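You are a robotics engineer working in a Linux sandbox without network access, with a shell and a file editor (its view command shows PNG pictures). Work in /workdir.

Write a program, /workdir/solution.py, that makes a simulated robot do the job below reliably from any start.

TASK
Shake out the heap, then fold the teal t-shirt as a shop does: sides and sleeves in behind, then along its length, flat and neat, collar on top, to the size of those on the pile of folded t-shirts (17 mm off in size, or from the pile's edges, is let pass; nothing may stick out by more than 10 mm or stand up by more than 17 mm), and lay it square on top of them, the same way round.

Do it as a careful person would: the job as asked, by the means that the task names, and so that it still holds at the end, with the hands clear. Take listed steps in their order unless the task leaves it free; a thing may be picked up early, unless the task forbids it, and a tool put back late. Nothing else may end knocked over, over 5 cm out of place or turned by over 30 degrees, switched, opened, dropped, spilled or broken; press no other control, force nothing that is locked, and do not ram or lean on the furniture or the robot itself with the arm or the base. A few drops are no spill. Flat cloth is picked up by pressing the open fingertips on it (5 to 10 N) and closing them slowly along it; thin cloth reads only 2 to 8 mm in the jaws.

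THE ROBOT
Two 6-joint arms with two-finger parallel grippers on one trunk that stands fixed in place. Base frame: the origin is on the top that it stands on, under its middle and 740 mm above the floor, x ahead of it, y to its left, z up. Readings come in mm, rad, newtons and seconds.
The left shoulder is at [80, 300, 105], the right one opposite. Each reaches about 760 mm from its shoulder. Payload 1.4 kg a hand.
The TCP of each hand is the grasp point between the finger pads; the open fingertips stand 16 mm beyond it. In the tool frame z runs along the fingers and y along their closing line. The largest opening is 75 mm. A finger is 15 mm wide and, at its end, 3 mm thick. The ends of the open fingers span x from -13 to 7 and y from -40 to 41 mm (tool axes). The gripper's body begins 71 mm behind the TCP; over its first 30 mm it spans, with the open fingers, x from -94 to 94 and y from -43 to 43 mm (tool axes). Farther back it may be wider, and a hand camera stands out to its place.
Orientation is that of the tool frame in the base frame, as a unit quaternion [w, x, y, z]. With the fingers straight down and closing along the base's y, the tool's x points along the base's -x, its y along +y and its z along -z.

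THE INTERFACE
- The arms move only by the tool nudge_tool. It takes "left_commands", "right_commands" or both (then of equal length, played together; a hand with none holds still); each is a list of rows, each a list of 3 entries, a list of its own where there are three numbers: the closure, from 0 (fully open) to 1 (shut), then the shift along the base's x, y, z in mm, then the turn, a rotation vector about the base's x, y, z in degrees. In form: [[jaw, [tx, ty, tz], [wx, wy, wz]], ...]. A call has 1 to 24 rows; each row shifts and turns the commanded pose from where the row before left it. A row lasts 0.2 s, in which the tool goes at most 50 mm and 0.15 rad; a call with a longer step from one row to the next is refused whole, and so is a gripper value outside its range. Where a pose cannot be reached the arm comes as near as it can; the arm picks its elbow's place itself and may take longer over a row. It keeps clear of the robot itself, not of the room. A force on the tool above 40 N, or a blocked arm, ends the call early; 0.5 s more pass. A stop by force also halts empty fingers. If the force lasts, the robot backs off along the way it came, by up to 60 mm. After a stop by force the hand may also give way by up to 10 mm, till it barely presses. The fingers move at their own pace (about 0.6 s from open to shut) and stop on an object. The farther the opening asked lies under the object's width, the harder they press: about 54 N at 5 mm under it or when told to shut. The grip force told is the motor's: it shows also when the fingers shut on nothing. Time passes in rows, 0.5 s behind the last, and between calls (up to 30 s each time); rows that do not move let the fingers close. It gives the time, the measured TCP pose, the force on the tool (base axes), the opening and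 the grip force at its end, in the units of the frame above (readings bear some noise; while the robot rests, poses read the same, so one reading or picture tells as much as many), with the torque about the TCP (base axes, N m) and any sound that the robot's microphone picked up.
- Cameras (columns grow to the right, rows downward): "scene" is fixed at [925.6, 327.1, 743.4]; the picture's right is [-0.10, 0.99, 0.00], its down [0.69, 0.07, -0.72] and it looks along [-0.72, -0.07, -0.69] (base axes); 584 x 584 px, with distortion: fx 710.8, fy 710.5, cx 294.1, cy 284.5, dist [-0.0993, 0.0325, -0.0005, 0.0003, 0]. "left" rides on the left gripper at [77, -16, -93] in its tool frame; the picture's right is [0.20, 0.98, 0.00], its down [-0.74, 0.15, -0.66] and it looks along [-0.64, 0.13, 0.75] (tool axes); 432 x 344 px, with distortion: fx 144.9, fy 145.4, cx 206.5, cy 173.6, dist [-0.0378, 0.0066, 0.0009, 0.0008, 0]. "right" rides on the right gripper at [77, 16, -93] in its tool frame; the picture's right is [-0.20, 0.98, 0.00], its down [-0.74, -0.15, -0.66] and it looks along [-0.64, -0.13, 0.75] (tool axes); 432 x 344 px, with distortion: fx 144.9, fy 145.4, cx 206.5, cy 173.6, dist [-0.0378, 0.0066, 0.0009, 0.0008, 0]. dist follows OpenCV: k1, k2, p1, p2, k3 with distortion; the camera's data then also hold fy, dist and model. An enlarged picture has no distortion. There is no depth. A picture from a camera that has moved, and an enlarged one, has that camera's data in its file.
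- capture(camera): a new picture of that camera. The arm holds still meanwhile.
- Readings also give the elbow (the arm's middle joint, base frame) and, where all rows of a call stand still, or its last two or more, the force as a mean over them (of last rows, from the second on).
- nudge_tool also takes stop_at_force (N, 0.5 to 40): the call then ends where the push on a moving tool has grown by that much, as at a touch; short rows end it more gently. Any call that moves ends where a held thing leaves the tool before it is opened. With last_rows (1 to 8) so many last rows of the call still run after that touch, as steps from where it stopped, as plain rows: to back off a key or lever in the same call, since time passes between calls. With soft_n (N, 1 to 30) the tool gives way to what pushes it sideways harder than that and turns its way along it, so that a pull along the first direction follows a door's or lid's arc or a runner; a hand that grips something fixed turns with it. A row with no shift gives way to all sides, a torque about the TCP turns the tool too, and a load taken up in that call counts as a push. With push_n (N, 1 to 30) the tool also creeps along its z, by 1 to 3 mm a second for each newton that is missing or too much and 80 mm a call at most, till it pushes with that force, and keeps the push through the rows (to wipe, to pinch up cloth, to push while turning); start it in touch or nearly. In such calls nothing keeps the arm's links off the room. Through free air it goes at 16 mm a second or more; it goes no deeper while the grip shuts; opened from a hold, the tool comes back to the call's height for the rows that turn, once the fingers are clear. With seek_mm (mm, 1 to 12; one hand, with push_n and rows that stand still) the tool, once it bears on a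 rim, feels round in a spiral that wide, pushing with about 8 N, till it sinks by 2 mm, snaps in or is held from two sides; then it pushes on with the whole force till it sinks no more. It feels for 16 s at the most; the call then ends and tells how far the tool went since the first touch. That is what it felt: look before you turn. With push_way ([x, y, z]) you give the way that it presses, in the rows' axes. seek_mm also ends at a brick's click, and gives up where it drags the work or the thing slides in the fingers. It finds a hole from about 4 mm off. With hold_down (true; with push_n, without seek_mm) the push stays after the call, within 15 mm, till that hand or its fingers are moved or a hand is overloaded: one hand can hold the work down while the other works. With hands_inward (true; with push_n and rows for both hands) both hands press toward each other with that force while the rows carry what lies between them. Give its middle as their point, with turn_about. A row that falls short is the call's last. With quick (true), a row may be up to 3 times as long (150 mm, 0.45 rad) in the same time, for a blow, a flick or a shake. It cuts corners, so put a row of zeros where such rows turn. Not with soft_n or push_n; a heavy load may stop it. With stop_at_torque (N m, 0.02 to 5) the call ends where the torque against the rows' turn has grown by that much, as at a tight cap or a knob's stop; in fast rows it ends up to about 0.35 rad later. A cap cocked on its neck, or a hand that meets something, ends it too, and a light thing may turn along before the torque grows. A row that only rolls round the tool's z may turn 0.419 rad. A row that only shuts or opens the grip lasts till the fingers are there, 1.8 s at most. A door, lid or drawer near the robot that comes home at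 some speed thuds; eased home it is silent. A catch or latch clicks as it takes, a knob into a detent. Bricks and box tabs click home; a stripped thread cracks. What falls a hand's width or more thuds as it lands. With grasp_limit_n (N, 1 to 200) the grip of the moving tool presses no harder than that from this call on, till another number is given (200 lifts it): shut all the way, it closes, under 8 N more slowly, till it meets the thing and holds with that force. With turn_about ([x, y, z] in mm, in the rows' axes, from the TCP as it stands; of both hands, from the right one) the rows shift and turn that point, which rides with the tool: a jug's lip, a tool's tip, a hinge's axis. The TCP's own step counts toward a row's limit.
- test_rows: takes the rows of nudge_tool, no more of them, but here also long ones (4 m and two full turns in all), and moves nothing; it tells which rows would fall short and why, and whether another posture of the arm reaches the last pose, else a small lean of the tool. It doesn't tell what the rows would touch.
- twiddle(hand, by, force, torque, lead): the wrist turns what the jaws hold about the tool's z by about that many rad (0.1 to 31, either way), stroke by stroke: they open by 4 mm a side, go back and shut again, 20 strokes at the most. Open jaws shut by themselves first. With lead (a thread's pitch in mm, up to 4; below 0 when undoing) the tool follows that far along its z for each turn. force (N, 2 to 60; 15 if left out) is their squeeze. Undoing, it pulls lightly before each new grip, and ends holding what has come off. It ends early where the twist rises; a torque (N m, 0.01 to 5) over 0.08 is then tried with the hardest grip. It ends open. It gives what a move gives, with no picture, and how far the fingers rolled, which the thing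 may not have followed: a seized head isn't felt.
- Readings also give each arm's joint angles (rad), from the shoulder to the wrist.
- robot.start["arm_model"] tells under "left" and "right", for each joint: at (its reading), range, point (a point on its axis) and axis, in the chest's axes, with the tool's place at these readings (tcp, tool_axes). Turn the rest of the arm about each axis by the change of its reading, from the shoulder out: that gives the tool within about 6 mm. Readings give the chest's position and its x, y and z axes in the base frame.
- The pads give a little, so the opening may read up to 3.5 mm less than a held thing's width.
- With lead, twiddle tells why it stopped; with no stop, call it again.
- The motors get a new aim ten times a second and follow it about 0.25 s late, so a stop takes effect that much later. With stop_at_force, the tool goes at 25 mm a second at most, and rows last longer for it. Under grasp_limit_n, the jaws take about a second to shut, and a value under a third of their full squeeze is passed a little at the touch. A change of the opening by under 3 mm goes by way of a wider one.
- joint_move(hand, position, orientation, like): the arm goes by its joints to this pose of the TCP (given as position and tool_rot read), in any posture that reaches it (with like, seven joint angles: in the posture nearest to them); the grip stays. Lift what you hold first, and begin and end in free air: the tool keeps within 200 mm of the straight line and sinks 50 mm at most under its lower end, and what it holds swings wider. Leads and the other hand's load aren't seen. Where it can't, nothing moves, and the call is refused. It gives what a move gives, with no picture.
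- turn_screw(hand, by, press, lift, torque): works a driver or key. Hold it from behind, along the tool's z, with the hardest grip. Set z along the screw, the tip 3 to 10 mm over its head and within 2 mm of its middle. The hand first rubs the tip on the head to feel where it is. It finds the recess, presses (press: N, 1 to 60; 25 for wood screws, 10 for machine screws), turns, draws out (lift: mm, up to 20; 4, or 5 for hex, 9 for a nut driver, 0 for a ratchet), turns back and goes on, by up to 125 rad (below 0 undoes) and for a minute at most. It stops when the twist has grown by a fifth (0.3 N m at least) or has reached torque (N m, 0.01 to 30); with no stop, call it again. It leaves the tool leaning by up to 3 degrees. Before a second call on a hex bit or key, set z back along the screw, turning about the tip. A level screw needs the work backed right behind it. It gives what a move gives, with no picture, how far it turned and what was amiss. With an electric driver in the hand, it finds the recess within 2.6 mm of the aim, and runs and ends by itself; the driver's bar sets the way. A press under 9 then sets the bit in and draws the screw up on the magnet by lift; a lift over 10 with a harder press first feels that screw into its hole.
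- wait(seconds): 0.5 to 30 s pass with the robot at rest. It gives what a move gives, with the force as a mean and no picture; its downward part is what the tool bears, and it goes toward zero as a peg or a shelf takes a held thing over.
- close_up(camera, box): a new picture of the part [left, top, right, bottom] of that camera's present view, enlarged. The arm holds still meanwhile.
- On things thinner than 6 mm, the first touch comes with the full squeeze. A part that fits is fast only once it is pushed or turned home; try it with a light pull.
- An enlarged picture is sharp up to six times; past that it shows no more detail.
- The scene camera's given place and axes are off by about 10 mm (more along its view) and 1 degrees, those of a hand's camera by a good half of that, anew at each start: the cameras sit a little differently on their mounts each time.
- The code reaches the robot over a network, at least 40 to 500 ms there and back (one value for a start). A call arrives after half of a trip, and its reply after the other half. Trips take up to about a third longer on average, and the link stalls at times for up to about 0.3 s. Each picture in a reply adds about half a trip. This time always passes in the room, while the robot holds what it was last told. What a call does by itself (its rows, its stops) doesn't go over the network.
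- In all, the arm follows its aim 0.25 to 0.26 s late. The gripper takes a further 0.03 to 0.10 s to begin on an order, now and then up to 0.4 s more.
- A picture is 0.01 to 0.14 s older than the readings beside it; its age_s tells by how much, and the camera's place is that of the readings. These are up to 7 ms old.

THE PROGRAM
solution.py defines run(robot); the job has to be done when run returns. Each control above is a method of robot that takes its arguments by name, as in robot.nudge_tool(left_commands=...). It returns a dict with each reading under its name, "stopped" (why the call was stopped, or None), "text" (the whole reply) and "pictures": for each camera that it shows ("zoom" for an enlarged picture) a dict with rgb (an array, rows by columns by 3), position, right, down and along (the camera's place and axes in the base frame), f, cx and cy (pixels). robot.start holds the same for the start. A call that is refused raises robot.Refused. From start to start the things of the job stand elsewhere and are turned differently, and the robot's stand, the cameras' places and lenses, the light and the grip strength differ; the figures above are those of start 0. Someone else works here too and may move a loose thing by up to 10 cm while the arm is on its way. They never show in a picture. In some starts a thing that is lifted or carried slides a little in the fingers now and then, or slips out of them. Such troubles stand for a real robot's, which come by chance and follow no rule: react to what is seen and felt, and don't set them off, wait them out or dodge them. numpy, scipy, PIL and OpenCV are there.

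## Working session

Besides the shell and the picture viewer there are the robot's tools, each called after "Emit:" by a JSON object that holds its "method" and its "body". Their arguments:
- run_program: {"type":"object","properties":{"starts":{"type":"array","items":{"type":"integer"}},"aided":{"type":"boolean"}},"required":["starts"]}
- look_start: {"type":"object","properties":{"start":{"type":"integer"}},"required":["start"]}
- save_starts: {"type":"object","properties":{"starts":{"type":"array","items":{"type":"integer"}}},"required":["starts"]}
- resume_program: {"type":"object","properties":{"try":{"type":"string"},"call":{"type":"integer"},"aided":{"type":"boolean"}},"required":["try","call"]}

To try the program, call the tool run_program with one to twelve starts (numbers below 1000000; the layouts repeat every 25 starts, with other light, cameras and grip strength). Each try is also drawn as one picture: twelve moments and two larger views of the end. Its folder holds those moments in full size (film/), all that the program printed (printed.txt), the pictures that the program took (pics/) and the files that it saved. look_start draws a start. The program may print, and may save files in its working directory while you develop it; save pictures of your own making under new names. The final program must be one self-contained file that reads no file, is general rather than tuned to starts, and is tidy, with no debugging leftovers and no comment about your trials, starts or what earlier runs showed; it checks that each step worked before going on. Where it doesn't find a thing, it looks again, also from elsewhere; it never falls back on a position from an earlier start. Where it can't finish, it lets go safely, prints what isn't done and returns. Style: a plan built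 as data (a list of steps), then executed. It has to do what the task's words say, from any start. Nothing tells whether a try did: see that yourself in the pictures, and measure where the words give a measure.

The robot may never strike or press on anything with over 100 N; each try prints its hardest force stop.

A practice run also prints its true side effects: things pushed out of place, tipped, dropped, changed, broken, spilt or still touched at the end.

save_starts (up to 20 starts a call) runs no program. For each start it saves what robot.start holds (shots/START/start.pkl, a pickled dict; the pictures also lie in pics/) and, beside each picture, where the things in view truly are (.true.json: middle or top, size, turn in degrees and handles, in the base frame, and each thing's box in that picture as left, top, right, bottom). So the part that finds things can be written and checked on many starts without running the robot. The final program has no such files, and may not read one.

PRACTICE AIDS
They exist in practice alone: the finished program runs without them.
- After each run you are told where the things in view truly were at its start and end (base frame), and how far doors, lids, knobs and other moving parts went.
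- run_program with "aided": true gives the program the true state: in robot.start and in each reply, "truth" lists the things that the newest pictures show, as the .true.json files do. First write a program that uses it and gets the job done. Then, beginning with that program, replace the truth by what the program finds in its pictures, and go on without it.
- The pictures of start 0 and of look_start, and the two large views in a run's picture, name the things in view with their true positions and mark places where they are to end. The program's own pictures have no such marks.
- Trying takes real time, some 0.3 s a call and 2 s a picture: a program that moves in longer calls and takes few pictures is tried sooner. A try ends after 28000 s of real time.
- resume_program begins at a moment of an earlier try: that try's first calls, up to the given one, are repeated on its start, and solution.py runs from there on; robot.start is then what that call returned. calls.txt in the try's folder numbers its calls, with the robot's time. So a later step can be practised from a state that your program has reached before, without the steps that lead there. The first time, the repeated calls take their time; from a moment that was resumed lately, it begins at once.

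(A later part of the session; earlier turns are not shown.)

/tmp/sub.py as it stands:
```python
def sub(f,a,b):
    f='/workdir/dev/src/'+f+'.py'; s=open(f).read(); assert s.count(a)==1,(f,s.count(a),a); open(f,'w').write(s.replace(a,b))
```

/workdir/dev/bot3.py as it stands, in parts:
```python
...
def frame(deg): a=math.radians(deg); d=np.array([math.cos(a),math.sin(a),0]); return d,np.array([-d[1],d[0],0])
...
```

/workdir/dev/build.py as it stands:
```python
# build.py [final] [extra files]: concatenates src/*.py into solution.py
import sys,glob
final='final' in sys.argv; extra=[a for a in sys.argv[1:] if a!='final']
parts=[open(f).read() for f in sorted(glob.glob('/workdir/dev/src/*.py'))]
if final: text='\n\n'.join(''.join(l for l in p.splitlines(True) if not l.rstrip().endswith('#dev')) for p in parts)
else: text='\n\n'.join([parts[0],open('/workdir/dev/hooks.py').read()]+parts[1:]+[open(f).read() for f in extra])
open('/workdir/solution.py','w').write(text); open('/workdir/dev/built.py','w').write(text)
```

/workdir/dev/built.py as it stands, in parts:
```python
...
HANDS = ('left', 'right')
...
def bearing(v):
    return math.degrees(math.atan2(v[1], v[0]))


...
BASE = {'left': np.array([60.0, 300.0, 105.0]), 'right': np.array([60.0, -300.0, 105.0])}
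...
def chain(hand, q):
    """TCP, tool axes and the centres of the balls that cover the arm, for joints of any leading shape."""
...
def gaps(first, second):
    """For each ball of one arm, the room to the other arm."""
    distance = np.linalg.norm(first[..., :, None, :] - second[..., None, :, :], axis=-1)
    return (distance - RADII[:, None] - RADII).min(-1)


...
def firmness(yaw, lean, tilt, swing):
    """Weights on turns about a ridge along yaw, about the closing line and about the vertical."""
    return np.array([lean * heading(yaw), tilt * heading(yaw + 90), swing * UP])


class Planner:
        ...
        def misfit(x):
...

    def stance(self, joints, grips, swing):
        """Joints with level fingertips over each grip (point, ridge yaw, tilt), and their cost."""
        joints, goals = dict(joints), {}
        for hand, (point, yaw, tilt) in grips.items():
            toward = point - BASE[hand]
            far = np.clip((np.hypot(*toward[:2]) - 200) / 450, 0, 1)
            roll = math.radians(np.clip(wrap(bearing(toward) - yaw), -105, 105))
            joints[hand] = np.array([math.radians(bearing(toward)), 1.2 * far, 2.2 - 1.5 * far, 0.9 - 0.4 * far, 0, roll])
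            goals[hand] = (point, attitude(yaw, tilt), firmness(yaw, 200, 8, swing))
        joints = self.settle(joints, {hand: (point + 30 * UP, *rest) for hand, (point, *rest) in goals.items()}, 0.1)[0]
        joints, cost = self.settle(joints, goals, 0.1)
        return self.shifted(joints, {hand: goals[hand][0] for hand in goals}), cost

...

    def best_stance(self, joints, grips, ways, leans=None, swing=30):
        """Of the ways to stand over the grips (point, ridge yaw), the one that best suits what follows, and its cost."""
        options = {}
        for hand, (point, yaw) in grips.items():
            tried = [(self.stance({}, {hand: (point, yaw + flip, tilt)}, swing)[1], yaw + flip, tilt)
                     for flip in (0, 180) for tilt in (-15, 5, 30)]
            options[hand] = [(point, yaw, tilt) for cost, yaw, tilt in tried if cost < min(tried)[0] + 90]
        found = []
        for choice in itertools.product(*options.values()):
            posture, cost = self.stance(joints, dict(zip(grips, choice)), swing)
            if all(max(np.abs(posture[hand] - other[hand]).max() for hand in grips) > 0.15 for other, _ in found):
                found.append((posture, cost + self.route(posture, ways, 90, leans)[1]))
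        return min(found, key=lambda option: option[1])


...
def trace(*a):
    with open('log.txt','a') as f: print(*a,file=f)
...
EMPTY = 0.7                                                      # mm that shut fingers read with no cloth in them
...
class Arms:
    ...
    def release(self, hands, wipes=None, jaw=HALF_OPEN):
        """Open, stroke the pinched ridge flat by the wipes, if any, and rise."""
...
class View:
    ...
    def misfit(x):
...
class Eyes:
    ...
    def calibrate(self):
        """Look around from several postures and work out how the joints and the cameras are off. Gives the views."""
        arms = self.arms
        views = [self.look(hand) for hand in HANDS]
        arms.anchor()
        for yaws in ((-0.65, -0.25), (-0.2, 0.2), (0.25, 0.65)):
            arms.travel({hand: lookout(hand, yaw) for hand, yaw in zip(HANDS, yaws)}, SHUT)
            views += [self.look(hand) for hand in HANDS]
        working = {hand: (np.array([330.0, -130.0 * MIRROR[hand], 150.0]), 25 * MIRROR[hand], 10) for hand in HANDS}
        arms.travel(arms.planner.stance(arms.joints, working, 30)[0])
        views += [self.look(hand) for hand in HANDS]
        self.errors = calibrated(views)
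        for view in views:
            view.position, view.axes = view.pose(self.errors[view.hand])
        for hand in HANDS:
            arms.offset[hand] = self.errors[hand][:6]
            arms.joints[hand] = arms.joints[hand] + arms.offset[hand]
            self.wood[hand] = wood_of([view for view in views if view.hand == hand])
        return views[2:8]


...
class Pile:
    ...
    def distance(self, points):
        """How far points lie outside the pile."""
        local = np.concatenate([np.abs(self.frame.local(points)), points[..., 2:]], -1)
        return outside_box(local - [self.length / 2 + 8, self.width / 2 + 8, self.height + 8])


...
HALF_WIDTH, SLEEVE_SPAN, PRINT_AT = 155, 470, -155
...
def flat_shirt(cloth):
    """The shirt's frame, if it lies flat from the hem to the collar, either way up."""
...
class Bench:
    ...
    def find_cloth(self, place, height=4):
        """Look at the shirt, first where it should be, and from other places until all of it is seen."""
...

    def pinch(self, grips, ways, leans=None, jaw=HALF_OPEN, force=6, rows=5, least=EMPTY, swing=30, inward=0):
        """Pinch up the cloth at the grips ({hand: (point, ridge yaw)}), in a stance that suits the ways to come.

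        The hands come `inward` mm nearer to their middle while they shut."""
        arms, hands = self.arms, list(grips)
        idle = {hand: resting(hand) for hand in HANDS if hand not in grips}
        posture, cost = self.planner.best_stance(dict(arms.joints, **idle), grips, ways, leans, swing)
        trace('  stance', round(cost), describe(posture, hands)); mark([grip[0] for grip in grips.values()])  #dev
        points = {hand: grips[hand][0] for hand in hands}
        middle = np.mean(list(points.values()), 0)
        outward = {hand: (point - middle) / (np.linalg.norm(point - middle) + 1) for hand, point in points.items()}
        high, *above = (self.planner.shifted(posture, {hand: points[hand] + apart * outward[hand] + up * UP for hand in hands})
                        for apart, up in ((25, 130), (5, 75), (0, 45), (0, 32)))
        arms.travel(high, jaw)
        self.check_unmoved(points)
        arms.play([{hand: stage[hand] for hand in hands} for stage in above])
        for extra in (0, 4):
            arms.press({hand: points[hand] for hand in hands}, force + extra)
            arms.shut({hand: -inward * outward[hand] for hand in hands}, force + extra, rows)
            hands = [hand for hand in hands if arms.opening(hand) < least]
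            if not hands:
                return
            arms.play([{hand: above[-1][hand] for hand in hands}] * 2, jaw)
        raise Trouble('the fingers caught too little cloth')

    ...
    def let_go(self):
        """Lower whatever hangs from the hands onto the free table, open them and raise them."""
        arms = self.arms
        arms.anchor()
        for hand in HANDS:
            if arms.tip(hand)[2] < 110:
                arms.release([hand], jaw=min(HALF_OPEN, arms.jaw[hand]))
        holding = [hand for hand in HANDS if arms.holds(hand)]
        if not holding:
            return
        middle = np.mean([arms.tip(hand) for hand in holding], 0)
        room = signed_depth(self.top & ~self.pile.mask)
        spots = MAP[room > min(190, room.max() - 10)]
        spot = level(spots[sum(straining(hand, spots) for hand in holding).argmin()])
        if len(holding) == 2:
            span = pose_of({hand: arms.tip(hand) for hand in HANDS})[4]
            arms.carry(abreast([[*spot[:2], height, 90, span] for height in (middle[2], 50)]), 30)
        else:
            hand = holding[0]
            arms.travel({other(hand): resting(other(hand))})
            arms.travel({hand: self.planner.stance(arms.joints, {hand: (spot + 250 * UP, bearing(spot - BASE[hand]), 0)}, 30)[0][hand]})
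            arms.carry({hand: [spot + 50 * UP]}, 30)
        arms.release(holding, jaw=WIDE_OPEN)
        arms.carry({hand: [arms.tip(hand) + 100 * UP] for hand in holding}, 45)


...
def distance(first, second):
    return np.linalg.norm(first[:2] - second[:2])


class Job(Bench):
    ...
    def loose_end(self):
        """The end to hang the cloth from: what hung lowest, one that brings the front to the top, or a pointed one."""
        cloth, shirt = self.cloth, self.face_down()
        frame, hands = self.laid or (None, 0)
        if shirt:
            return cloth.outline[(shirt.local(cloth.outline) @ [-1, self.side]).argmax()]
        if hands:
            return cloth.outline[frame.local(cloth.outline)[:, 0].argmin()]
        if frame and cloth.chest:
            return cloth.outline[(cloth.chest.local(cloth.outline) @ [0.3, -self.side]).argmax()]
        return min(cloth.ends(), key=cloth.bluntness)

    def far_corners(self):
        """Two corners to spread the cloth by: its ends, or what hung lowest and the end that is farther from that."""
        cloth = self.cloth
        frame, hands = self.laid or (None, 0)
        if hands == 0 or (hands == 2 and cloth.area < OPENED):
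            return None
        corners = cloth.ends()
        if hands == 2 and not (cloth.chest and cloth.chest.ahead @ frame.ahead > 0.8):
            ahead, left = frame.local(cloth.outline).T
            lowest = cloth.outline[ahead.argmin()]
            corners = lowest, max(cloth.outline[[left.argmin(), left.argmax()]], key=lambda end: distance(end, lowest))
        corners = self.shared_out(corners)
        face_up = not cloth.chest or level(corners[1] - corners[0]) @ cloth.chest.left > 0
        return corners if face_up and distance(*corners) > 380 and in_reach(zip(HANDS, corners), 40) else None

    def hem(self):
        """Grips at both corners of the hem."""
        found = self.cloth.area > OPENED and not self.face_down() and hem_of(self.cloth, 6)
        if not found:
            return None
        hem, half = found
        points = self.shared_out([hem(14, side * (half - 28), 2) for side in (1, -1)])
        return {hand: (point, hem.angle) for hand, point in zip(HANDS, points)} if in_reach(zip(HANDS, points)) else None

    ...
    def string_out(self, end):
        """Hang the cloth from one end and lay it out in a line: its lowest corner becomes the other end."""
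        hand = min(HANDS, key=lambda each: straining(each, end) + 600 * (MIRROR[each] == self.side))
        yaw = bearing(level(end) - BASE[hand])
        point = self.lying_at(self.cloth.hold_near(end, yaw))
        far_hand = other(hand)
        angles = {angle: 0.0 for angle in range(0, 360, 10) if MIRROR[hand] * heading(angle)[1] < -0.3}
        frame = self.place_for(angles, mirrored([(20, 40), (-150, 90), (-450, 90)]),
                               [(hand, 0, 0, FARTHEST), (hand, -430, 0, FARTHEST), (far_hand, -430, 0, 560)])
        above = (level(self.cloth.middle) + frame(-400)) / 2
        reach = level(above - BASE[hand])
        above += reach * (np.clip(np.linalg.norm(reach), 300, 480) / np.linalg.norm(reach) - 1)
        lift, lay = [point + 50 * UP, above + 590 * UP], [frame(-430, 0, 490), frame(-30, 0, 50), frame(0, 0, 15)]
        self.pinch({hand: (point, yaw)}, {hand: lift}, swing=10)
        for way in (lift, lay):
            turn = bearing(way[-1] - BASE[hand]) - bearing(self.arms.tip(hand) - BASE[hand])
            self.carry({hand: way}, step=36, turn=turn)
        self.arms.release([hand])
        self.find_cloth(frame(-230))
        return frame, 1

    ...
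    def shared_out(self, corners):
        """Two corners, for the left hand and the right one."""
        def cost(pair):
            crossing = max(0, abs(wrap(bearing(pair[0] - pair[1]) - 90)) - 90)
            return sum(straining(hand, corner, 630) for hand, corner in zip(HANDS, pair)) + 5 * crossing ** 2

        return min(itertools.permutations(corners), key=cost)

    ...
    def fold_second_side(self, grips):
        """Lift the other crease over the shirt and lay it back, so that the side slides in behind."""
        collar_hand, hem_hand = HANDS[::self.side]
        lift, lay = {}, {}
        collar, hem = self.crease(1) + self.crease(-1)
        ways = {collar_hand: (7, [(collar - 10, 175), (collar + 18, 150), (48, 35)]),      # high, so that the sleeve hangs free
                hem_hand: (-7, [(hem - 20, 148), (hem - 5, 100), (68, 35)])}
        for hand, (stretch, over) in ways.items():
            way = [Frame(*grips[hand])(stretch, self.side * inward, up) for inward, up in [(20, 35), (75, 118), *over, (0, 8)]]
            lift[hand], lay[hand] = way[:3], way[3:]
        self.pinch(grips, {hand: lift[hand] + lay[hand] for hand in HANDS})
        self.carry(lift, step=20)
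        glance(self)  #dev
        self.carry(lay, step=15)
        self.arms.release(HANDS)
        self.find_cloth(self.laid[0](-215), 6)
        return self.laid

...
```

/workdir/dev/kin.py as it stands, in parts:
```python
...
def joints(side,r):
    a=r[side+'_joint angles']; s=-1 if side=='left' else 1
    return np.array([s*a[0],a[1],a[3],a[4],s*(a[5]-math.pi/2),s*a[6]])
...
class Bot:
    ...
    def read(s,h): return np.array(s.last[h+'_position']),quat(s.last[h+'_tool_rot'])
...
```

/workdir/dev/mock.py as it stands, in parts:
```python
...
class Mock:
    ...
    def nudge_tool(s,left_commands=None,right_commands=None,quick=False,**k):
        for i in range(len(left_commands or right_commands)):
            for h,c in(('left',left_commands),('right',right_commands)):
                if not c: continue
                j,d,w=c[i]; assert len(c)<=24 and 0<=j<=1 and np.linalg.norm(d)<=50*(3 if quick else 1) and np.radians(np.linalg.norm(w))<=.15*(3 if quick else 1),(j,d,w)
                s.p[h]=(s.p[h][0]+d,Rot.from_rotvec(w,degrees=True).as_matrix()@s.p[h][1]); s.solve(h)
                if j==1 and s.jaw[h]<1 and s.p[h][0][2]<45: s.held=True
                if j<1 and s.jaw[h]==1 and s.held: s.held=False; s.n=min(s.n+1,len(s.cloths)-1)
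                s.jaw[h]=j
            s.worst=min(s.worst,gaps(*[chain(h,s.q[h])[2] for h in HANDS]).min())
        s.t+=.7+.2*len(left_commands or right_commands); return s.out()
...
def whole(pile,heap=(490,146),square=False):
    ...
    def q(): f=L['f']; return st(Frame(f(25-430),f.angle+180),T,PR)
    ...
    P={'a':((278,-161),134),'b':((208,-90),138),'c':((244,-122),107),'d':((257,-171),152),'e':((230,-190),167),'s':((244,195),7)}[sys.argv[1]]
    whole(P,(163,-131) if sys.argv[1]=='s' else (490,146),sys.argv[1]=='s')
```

View /workdir/dev/m1.png

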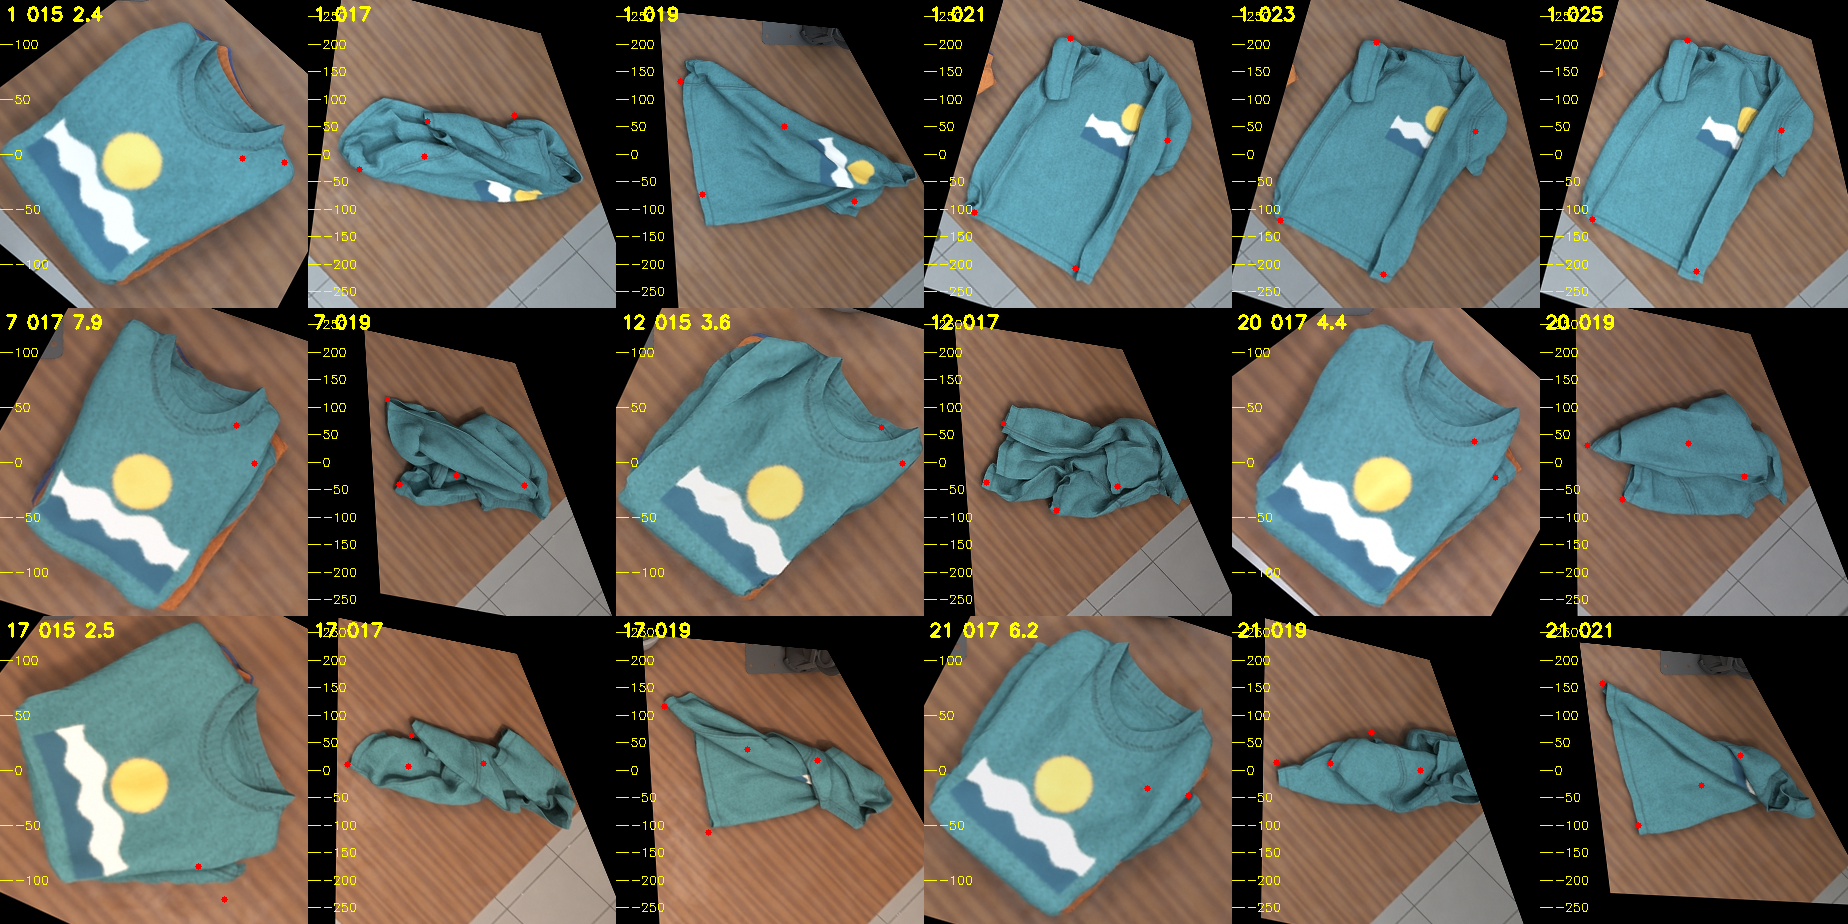

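```bash
cd /workdir/dev; cp -r src src_054; python - <<'E'
import sys; sys.path.insert(0,'/tmp')
from sub import sub
sub('g_job',"self.pinch({hand: (point, yaw)}, {hand: lift}, swing=10)","self.pinch({hand: (point, yaw)}, {hand: lift})")
sub('f_bench',"least=EMPTY, swing=30, inward=0)","least=EMPTY, inward=0)")
sub('f_bench',"grips, ways, leans, swing)","grips, ways, leans)")
sub('f_bench',"bearing(spot - BASE[hand]), 0)}, 30)[0][hand]})","bearing(spot - BASE[hand]), 0)})[0][hand]})")
sub('c_eyes',"arms.planner.stance(arms.joints, working, 30)[0]","arms.planner.stance(arms.joints, working)[0]")
sub('a_model',"def stance(self, joints, grips, swing):","def stance(self, joints, grips):")
sub('a_model',"firmness(yaw, 200, 8, swing))","firmness(yaw, 200, 8, 30))")
sub('a_model',"def best_stance(self, joints, grips, ways, leans=None, swing=30):","def best_stance(self, joints, grips, ways, leans=None):")
sub('a_model',"{hand: (point, yaw + flip, tilt)}, swing)[1]","{hand: (point, yaw + flip, tilt)})[1]")
sub('a_model',"dict(zip(grips, choice)), swing)","dict(zip(grips, choice)))")
sub('g_job',"""        self.arms.release([hand])
        self.find_cloth(frame(-230))""","""        fingers = chain(hand, self.arms.joints[hand])[1][:, 2]
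        self.arms.release([hand], {hand: -40 * fingers})
        self.find_cloth(frame(-230))""")
sub('g_job',"@ [0.3, -self.side])","@ [1, -0.7 * self.side])")
sub('g_job',"distance(*corners) > 380","distance(*corners) > 355")
sub('g_job',"""        hem, half = found
        points = self.shared_out([hem(14, side * (half - 28), 2) for side in (1, -1)])""","""        hem, half = found
        inside = 55 if self.laid and self.laid[1] == 0 and half < HALF_WIDTH - 10 else 28     # clear of a corner that is turned over
        points = self.shared_out([hem(14, side * (half - inside), 2) for side in (1, -1)])""")
sub('g_job',"*over, (0, 8)]]","*over, (-V['pull'], 8)]]")
E
grep -h 'hem?' /workdir/data/054/1/log.txt | cut -c1-80; grep -h -B1 'flat?' /workdir/data/05[0234]/*/log.txt | grep -A1 'hem?' | grep -v '^--' | paste - - | cut -c1-200 | sort -u | head -70
```

```text
  hem? 163 1,2,3,-8,0,9,1,-8,29,41,20,0,-1,-7,-5,1
  hem? 156 1,2,0,-1,2,1,-1,2,5,3,1,-4,-3,-1,2,2
  hem? 156 1,2,0,-1,2,1,-1,2,5,3,1,-4,-3,-1,2,2
  hem? 156 1,2,0,-1,2,1,-1,2,5,3,1,-4,-3,-1,2,2
  hem? 148 -1,0,-3,1,-11,-6,2,8,2,1,-1,-3,1,0,0,1
  hem? 169 1,0,0,-1,3,4,-4,-16,55,40,18,1,-9,-4,0,1
  hem? 148 1,0,1,-2,7,0,-16,-33,1,0,0,-2,-1,1,2,0
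  hem? 148 1,0,1,-2,7,0,-16,-33,1,0,0,-2,-1,1,2,0
  hem? 148 1,0,1,-2,7,0,-16,-33,1,0,0,-2,-1,1,2,0
  hem? 141 0,-1,0,1,-9,-1,3,3,-2,1,2,1,1,0,0,0
  hem? 141 0,-1,0,1,-9,-1,3,3,-2,1,2,1,1,0,0,0
  hem? 141 0,-1,0,1,-9,-1,3,3,-2,1,2,1,1,0,0,0
  hem? 135 0,1,1,-1,-9,-2,1,0,-4,-1,2,0,2,-1,-1,-2
  hem? 135 0,1,1,-1,-9,-2,1,0,-4,-1,2,0,2,-1,-1,-2
  hem? 135 0,1,1,-1,-9,-2,1,0,-4,-1,2,0,2,-1,-1,-2
  hem? 147 11,11,-1,-17,-15,1,4,-1,6,0,-11,-11,-9,-4,3,9
  hem? 135 0,1,1,-1,-9,-2,1,0,-4,-1,2,0,2,-1,-1,-2	  flat? 424 -1,-16,-20,0,-1,10,-23,-24,3,1,-6,2,5,-8,0,1 -143,-21
  hem? 139 0,-1,-1,0,6,-1,-9,-15,-3,0,0,1,0,0,2,1	  flat? 412 18,9,15,-4,-1,15,-7,-25,-1,-1,-1,-5,-9,-9,-1,-4 False
  hem? 139 1,0,0,-1,-3,-1,1,3,-1,0,3,-2,1,0,-1,-1	  flat? 427 14,0,-4,9,2,10,-3,-1,-3,0,-3,1,3,-1,2,-2 -149,-10
  hem? 139 1,1,1,-3,6,-5,-7,-1,2,-1,-7,-18,-5,0,2,1	  flat? 271 -2,-1,12,0,-8,-3,30,13,14,8,2,-10,-1,3,-2,-16 False
  hem? 141 -9,-7,0,11,-7,-2,2,7,3,1,-2,-3,7,3,-2,-8	  flat? 384 -1,-2,4,-5,-12,-9,4,3,-1,1,-7,-1,5,9,3,-1 False
  hem? 141 0,-1,0,1,-9,-1,3,3,-2,1,2,1,1,0,0,0	  flat? 412 -8,-15,-13,7,7,3,-10,0,4,7,-9,2,5,-4,1,0 -129,-38
  hem? 142 -1,0,-2,3,-11,-5,1,8,3,1,-4,-11,1,0,-1,0	  flat? 433 -1,0,-3,-1,0,0,0,2,1,1,-10,0,9,3,-1,-10 -166,-1
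  hem? 142 -1,0,0,1,-1,1,3,7,2,2,2,0,2,-1,1,-1	  flat? 433 4,0,-2,1,0,3,-2,-1,-2,0,-1,4,10,1,1,0 -159,3
  hem? 142 0,1,0,-1,-1,0,3,5,3,2,1,-1,2,-2,0,-1	  flat? 433 1,-1,-1,1,3,2,-1,-2,-2,0,-1,3,8,2,1,-1 -158,4
  hem? 142 0,1,0,0,-1,0,2,5,3,2,1,-1,2,-1,0,-1	  flat? 433 1,-1,-1,1,2,2,-1,-2,-1,1,-1,4,7,2,1,-1 -158,4
  hem? 143 0,0,0,0,-2,0,3,4,3,2,1,-1,1,-2,0,-1	  flat? 431 1,-1,-2,1,2,2,-1,-2,0,0,-1,3,6,1,1,0 -158,3
  hem? 143 1,2,-1,-6,3,2,0,-7,0,2,1,-2,-16,1,0,1	  flat? 463 0,-16,-19,25,16,11,-18,-16,-23,0,-21,6,1,4,1,-23 False
  hem? 144 0,1,-3,-9,2,3,1,-8,-1,4,1,0,-15,2,0,0	  flat? 463 -5,-21,-26,26,12,6,-25,-24,-23,0,-20,4,1,3,1,-18 False
  hem? 147 0,-1,-1,1,-14,-4,3,7,2,1,-1,-6,0,-1,1,0	  flat? 431 -1,-1,-1,0,0,0,0,2,0,1,-12,0,7,4,1,-5 -162,2
  hem? 147 0,0,0,0,-11,-3,2,6,1,1,-1,-1,0,0,0,1	  flat? 435 1,-1,-1,-1,4,2,-2,-1,2,0,-9,0,6,1,0,-4 -164,11
  hem? 147 0,1,-2,-2,-2,-2,3,-3,3,0,-3,-6,0,1,-1,0	  flat? 255 0,-10,-7,5,-4,0,-1,1,37,21,-74,-39,-2,18,-3,-26 False
  hem? 148 -1,0,-3,1,-11,-6,2,8,2,1,-1,-3,1,0,0,1	  flat? 441 0,0,0,0,-1,-1,1,4,1,0,-11,0,7,4,1,-3 -162,3
  hem? 148 0,-1,-1,1,-4,-1,2,4,6,1,-1,-5,-1,0,1,0	  flat? 436 0,0,-2,1,1,-1,0,0,1,1,-4,2,7,4,0,-4 -165,2
  hem? 148 0,0,-1,0,-6,-2,3,6,2,0,0,-2,2,0,-1,-1	  flat? 427 -1,2,2,-2,-1,1,1,0,0,0,-4,1,4,4,1,-1 False
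  hem? 148 0,0,0,1,-12,-1,4,8,1,1,1,-1,0,0,0,0	  flat? 435 0,0,-1,1,1,-1,-1,0,0,2,-10,2,9,2,0,-1 -162,0
  hem? 148 1,0,1,-2,7,0,-16,-33,1,0,0,-2,-1,1,2,0	  flat? 331 -12,-38,-59,35,35,13,-79,-98,0,22,0,-16,-36,-5,0,-9 False
  hem? 149 0,0,0,0,-3,0,3,5,3,2,-1,-1,1,0,0,0	  flat? 435 1,0,0,0,-1,1,1,0,-1,1,-2,1,4,4,2,-4 -160,3
  hem? 149 0,0,0,0,-3,0,3,5,4,2,0,-3,1,0,-1,0	  flat? 436 0,0,1,0,-2,-1,2,0,0,0,-3,1,4,5,3,-4 -159,3
  hem? 149 1,1,0,-2,-6,-1,1,4,3,1,-1,-4,0,0,0,1	  flat? 431 1,1,-1,0,-2,0,1,2,-1,-1,-7,1,3,5,2,-2 -158,0
  hem? 150 -1,0,1,1,-3,1,2,5,3,2,0,-1,1,0,0,0	  flat? 431 0,0,-1,-1,-3,-1,-1,2,6,3,-1,3,5,3,1,-1 -155,-1
  hem? 150 0,-1,-1,1,-9,-1,3,6,1,1,0,-2,1,1,1,0	  flat? 443 -1,0,1,0,-3,-2,1,4,0,1,-9,1,7,2,2,-1 -164,1
  hem? 150 0,-1,0,0,-2,1,3,5,3,1,0,-1,1,0,0,0	  flat? 430 0,-1,-2,-2,-2,-1,0,1,5,2,-1,3,5,4,1,0 -155,0
  hem? 150 0,-1,1,0,-2,0,3,5,3,1,0,-1,0,0,0,0	  flat? 431 0,0,-2,-1,-2,0,0,1,5,2,-1,3,5,4,1,-1 -154,-2
  hem? 150 0,-1,1,0,-2,1,3,5,3,1,0,-1,1,0,0,0	  flat? 431 -1,-1,-1,-3,-1,0,1,1,5,2,-1,2,5,3,2,-1 -155,1
  hem? 150 0,0,-1,1,-6,0,2,5,4,2,0,-3,0,0,1,1	  flat? 436 0,-1,-1,1,0,-1,0,1,1,0,-5,2,8,3,1,-2 -161,2
  hem? 150 0,0,0,1,-3,0,3,5,3,2,0,-2,0,0,-1,0	  flat? 435 -1,0,0,0,0,-1,1,0,0,1,-3,1,4,4,2,-5 -159,2
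  hem? 150 0,1,0,1,-4,-1,2,5,2,2,-1,-3,-1,-1,-1,0	  flat? 435 0,-1,1,0,-1,-1,2,0,0,0,-4,0,4,3,2,-5 -158,3
  hem? 150 1,0,-2,1,-8,-1,3,6,2,0,1,-2,0,0,1,0	  flat? 439 0,0,-1,0,1,0,0,0,-1,2,-6,2,7,2,0,-2 -162,5
  hem? 151 0,0,0,0,-5,0,4,6,1,2,1,-2,1,0,0,1	  flat? 434 1,0,-2,0,-1,1,1,0,-1,1,-4,3,6,3,2,-2 -161,0
  hem? 151 0,0,0,1,-12,-4,1,6,1,1,-1,-5,1,0,0,0	  flat? 426 1,1,-1,0,-1,1,0,0,-1,-1,-8,-1,4,3,-1,-7 -156,3
  hem? 151 0,0,0,1,-3,1,2,3,3,3,1,-2,0,-1,-1,-1	  flat? 439 1,-1,-2,1,-1,0,-1,0,2,0,-2,3,4,2,2,-3 -162,2
  hem? 151 1,1,0,-1,-3,0,3,6,4,2,1,-3,0,-1,1,0	  flat? 435 -2,-3,0,1,0,-1,0,2,0,2,-2,2,7,4,2,-3 -160,5
  hem? 151 2,1,-1,-3,-8,-3,2,6,1,0,0,-4,0,-1,2,1	  flat? 435 -2,-3,1,1,0,-1,1,3,-1,1,-8,-1,5,3,1,-4 -160,5
  hem? 151 3,1,1,-1,3,3,-1,-2,1,1,-3,2,-5,-1,1,3	  flat? 266 3,2,15,-10,-11,-1,36,11,8,-3,-1,-1,-3,1,-1,-1 False
  hem? 152 0,0,-1,1,-9,-2,2,5,3,2,-1,-3,0,0,0,0	  flat? 439 -1,-2,0,1,1,-1,-2,0,3,2,-7,3,7,2,0,-4 -163,6
  hem? 152 0,0,0,1,-5,-2,2,3,4,2,-1,-5,-1,0,0,0	  flat? 428 1,-2,-1,-1,-1,2,0,0,3,2,-4,2,5,2,1,-5 -158,-1
  hem? 152 0,1,-1,3,-14,-7,2,6,2,1,0,-3,2,-1,-1,0	  flat? 429 -2,0,1,-3,-1,-1,3,3,-1,-1,-16,-4,2,5,3,-3 False
  hem? 152 0,1,1,0,-4,0,2,6,3,2,1,-3,0,0,0,0	  flat? 424 3,0,-2,-1,-4,1,0,1,1,0,-2,2,9,3,2,-3 -156,0
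  hem? 152 1,0,0,0,-8,-2,2,7,1,1,0,-3,-1,-1,0,1	  flat? 439 -1,-1,0,0,0,-1,0,2,0,2,-7,1,6,2,1,-3 -165,4
  hem? 152 1,0,0,0,-8,-3,2,7,5,1,-2,-5,0,-1,0,0	  flat? 432 -1,-4,-1,-1,0,1,1,0,1,1,-6,0,7,5,0,-4 -162,7
  hem? 152 1,0,1,-1,-2,1,2,6,4,2,0,-2,0,-1,1,1	  flat? 435 -2,-2,-1,0,-1,-2,0,2,2,3,-1,2,6,4,2,-3 -159,3
  hem? 152 1,1,-1,1,-7,-1,3,4,3,2,-1,-4,1,-1,-1,0	  flat? 439 0,0,0,-1,-2,-1,1,2,1,0,-8,1,3,5,2,-2 -161,-4
  hem? 152 1,1,0,-1,-2,0,2,6,3,2,1,-3,0,-1,1,1	  flat? 435 -2,-2,0,1,0,-2,0,2,1,3,-2,2,6,5,2,-2 -159,3
  hem? 152 2,1,-1,-1,-6,-2,2,4,2,2,-1,-5,-1,-1,1,1	  flat? 435 -1,-2,-1,0,0,-1,-1,1,2,2,-5,1,6,2,1,-4 -164,5
  hem? 153 0,-1,1,2,-15,-5,2,8,0,0,2,-1,0,1,0,-1	  flat? 430 -1,-2,-1,0,1,1,0,-1,1,1,-14,-2,6,1,-1,-4 -159,6
  hem? 153 0,2,-2,0,-4,1,2,2,6,2,-1,-2,-1,0,0,0	  flat? 307 -1,-25,-36,13,0,0,-43,-48,51,33,0,2,1,7,2,-5 False
  hem? 153 1,0,-1,0,-10,-2,2,6,3,2,-1,-3,-1,-1,0,1	  flat? 439 -1,-1,-2,1,0,-1,-1,2,3,2,-9,2,9,2,2,-4 -160,-1
  hem? 154 -1,1,2,1,3,2,0,-1,7,3,0,0,-1,-1,0,0	  flat? 424 -1,-2,-1,1,0,-1,-1,1,5,3,2,1,3,3,0,1 -160,2
  hem? 154 2,-1,-1,-2,-1,-2,0,5,0,0,-1,1,0,-1,2,1	  flat? 288 1,0,13,-9,-14,-4,31,39,14,4,-2,-1,5,1,-1,0 False
  hem? 155 -2,-1,1,3,1,2,2,3,4,3,3,1,0,0,0,-1	  flat? 427 0,0,-4,2,0,0,-3,-1,4,3,3,3,4,3,2,-1 -161,3
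  hem? 155 1,0,0,-3,-3,0,3,4,2,1,0,0,-1,0,1,1	  flat? 304 1,-5,2,-1,-7,-1,13,25,24,13,-2,5,7,-1,1,3 False
  hem? 155 1,0,1,0,4,2,-1,-2,4,2,1,-5,-4,-2,0,2	  flat? 322 -2,-9,0,4,-5,-2,11,19,31,18,5,0,-2,4,2,-3 False
  hem? 155 1,2,2,0,3,1,-1,0,6,3,0,-1,-2,-1,-1,-1	  flat? 420 -1,-1,0,2,0,-1,-2,1,5,3,2,1,2,3,0,0 -160,1
  hem? 155 2,1,-1,-2,-1,3,3,0,2,1,1,-1,-2,-2,1,2	  flat? 287 0,-6,0,2,-5,0,10,19,27,15,2,4,-4,10,4,-2 False
  hem? 155 2,1,-2,-6,0,2,2,2,1,2,0,0,-3,0,2,2	  flat? 286 0,-7,-1,1,-6,0,11,22,29,15,1,2,0,2,3,-1 False
  hem? 155 2,1,0,-2,-2,1,2,2,4,2,1,-5,-3,-1,1,1	  flat? 301 1,1,11,-12,-17,-7,28,20,8,-1,0,2,0,6,4,-2 False
  hem? 155 3,-1,1,-3,-2,1,4,4,1,1,2,0,0,-1,1,2	  flat? 293 -7,-17,-12,10,-1,-2,2,14,33,23,-1,4,3,1,1,1 -43,11
  hem? 156 -1,-1,-1,1,2,1,1,1,3,2,2,0,0,0,0,0	  flat? 415 1,0,-4,1,-1,0,-1,1,4,2,2,2,3,3,2,1 -156,3
  hem? 156 0,0,0,0,-10,-3,1,6,1,1,0,-4,-1,1,1,0	  flat? 435 0,-1,-1,-1,0,1,0,0,1,2,-9,0,7,0,0,-2 -163,2
  hem? 156 0,1,1,0,1,1,-2,-3,6,0,-2,-4,0,-2,-1,-1	  flat? 426 -2,-2,-2,2,-1,-1,-1,1,4,2,-1,-1,1,0,-3,-1 -161,2
  hem? 156 1,0,0,0,-1,1,2,2,4,2,0,-1,-1,-1,1,1	  flat? 305 1,-1,9,-8,-12,-2,26,34,9,0,0,2,1,6,2,-1 False
  hem? 156 1,1,1,0,2,1,-1,-3,4,1,-3,-7,-2,-2,0,2	  flat? 307 -2,-8,0,4,-7,-1,14,25,29,17,2,-1,-1,3,1,-5 False
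  hem? 156 1,2,0,-1,2,1,-1,2,5,3,1,-4,-3,-1,2,2	  flat? 302 -1,-7,2,-1,-8,-1,15,29,21,10,0,1,5,3,3,-1 False
  hem? 156 2,0,1,-3,0,2,3,3,4,2,1,0,-2,-1,1,2	  flat? 298 1,0,9,-9,-11,-3,26,14,9,1,1,3,1,7,3,0 False
  hem? 156 2,1,-1,-3,2,-1,1,3,-1,1,2,2,-2,0,1,1	  flat? 301 0,-1,9,-7,-11,-3,27,38,12,3,1,1,2,1,0,1 False
```

```bash
cd /workdir/dev; python - <<'E'
import sys; sys.path.insert(0,'/tmp')
from sub import sub
sub('e_shirt',"def flat_shirt(cloth):","def flat_shirt(cloth, tolerance=9):")
sub('e_shirt',"np.percentile(np.abs(misfit), 80) < 12:","max(np.abs(misfit[:10]).max(), np.abs(misfit[10:]).mean()) < tolerance:")
sub('e_shirt',"155, 470, -155","155, 470, -160")
sub('g_job',"""        shirt = flat_shirt(self.cloth)
        return shirt if shirt and self.cloth.print is None else None""","""        return flat_shirt(self.cloth, 18) if self.cloth.print is None else None""")
sub('g_job',"inside = 55 if self.laid and self.laid[1] == 0 and half < HALF_WIDTH - 10 else 28     # clear of a corner that is turned over","inside = 55 if self.laid and self.laid[1] == 0 and half < HALF_WIDTH - 12 else 28     # clear of a corner that is turned over")
E
cat > x_var.py <<'E'
_S=[0,2,3,4,5,10,11,13,15,16,19,22]; _i=_S.index(_START) if _START in _S else _START
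V.update(half=(51,45)[_i%2],first=-6,second=-6,hem=-6,crease=-6,pull=(0,7)[_i//2%2])
CAP[:]=[62,76]
_run=run
def run(robot):
    trace('VARIANT',V)
    try: _run(robot)
    except Exception:
        import traceback; trace('CRASH',traceback.format_exc())
    trace('END min',round((_time.time()-_T0)/60))
E
python build.py x_var.py; (timeout 300 python mock.py a; grep -E 'OP|stance|CRASH|TROUBLE|Error' /tmp/mock_start8/log.txt)
```

```text
string the heap out
shake it out by two corners
lay it flat from its hem
fold the first side in behind
fold the second side in behind
fold it along its length onto the pile
not good enough: it is not the right way round
string the heap out
Not done: the teal shirt is not neatly folded on the pile.
mock ok 64 s, robot 317 s, least gap 6
OP string the heap out min 0
  stance 156 ['l yaw -32 tilt 30 lean -0']
OP shake it out by two corners min 0
  stance 41 ['l yaw 78 tilt 30 lean 0', 'r yaw 78 tilt 21 lean 0']
OP lay it flat from its hem min 0
  stance 211 ['l yaw -30 tilt 12 lean 0', 'r yaw -30 tilt 5 lean 0']
OP fold the first side in behind min 0
  stance 64 ['l yaw -29 tilt 18 lean 0', 'r yaw 149 tilt -19 lean -0']
OP fold the second side in behind min 1
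  stance 13 ['l yaw -45 tilt 5 lean 0', 'r yaw 138 tilt -29 lean 0']
OP fold it along its length onto the pile min 1
  stance 66 ['l yaw 47 tilt -34 lean 0', 'r yaw 46 tilt 22 lean -0']
OP string the heap out min 1
  stance 113 ['l yaw -80 tilt 30 lean -0']
```

```bash
cd /workdir/dev; python - <<'E'
s=open('mock.py').read()
s=s.replace("            s.worst=min(s.worst,gaps(*[chain(h,s.q[h])[2] for h in HANDS]).min())","            g=gaps(*[chain(h,s.q[h])[2] for h in HANDS]).min(); s.worst=min(s.worst,g)\n            if g<18: B.trace('   GAP',round(g),'row',i)")
s=s.replace("    whole(P,","    B.V.update(eval(sys.argv[2]) if len(sys.argv)>2 else {}); whole(P,")
open('mock.py','w').write(s)
E
timeout 300 python mock.py a "dict(half=45)"; grep -E -A1 'GAP' /tmp/mock_start8/log.txt | cut -c1-150; grep -A14 'OP fold it' /tmp/mock_start8/log.txt | cut -c1-170
```

```text
string the heap out
shake it out by two corners
lay it flat from its hem
fold the first side in behind
fold the second side in behind
fold it along its length onto the pile
not good enough: it is not the right way round
string the heap out
Not done: the teal shirt is not neatly folded on the pile.
mock ok 66 s, robot 317 s, least gap -1
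   GAP 14 row 4
   GAP 11 row 5
   GAP 9 row 6
   GAP 7 row 7
   GAP 6 row 8
   GAP 4 row 9
   GAP 1 row 10
   GAP -1 row 11
  pinch.shut t=242.0 r0 | l 360,52,-21 e -8,11,-37 F 0,0,0 op 6.5 | r 338,22,-25 e -13,-15,-28 F 0,0,0 op 6.5 gap -1  
   GAP -1 row 0
  pinch.shut t=242.9 r0 | l 360,52,-21 e -8,11,-37 F 0,0,0 op 6.5 | r 338,22,-25 e -13,-15,-28 F 0,0,0 op 6.5 gap -1  
   GAP 12 row 0
  carry.carry t=247.6 r0 | l 391,73,285 e -3,2,8 F 0,0,0 op 6.5 | r 323,3,286 e -3,-2,10 F 0,0,0 op 6.5 gap 52  
OP fold it along its length onto the pile min 1
  overlook.travel t=228.3 r1 | l 262,58,403 e 6,-6,-6 F 0,0,0 op 0.0 | r 360,-208,415 e 8,-2,6 F 0,0,0 op 0.0 gap 205  
  stance 120 ['l yaw 50 tilt -36 lean 0', 'r yaw 46 tilt 23 lean -0']
  pinch.travel t=233.8 r4 | l 402,73,164 e -6,-14,32 F 0,0,0 op 75.0 | r 267,-57,289 e 0,0,0 F 0,0,0 op 75.0 gap 129  
  pinch.travel t=235.3 r0 | l 411,87,124 e 3,0,-8 F 0,0,0 op 75.0 | r 312,-8,124 e 2,2,-9 F 0,0,0 op 75.0 gap 43  
  fold_onto_pile.pinch t=236.8 r0 | l 391,69,24 e -2,0,-11 F 0,0,0 op 75.0 | r 328,6,28 e 1,0,-7 F 0,0,0 op 75.0 gap 25  
  pinch.press t=238.9 r0 | l 396,86,-38 e 4,16,-45 F 0,0,0 op 75.0 | r 306,-17,-25 e -21,-23,-29 F 0,0,0 op 75.0 gap 38  
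   GAP 14 row 4
   GAP 11 row 5
   GAP 9 row 6
   GAP 7 row 7
   GAP 6 row 8
   GAP 4 row 9
   GAP 1 row 10
   GAP -1 row 11
```

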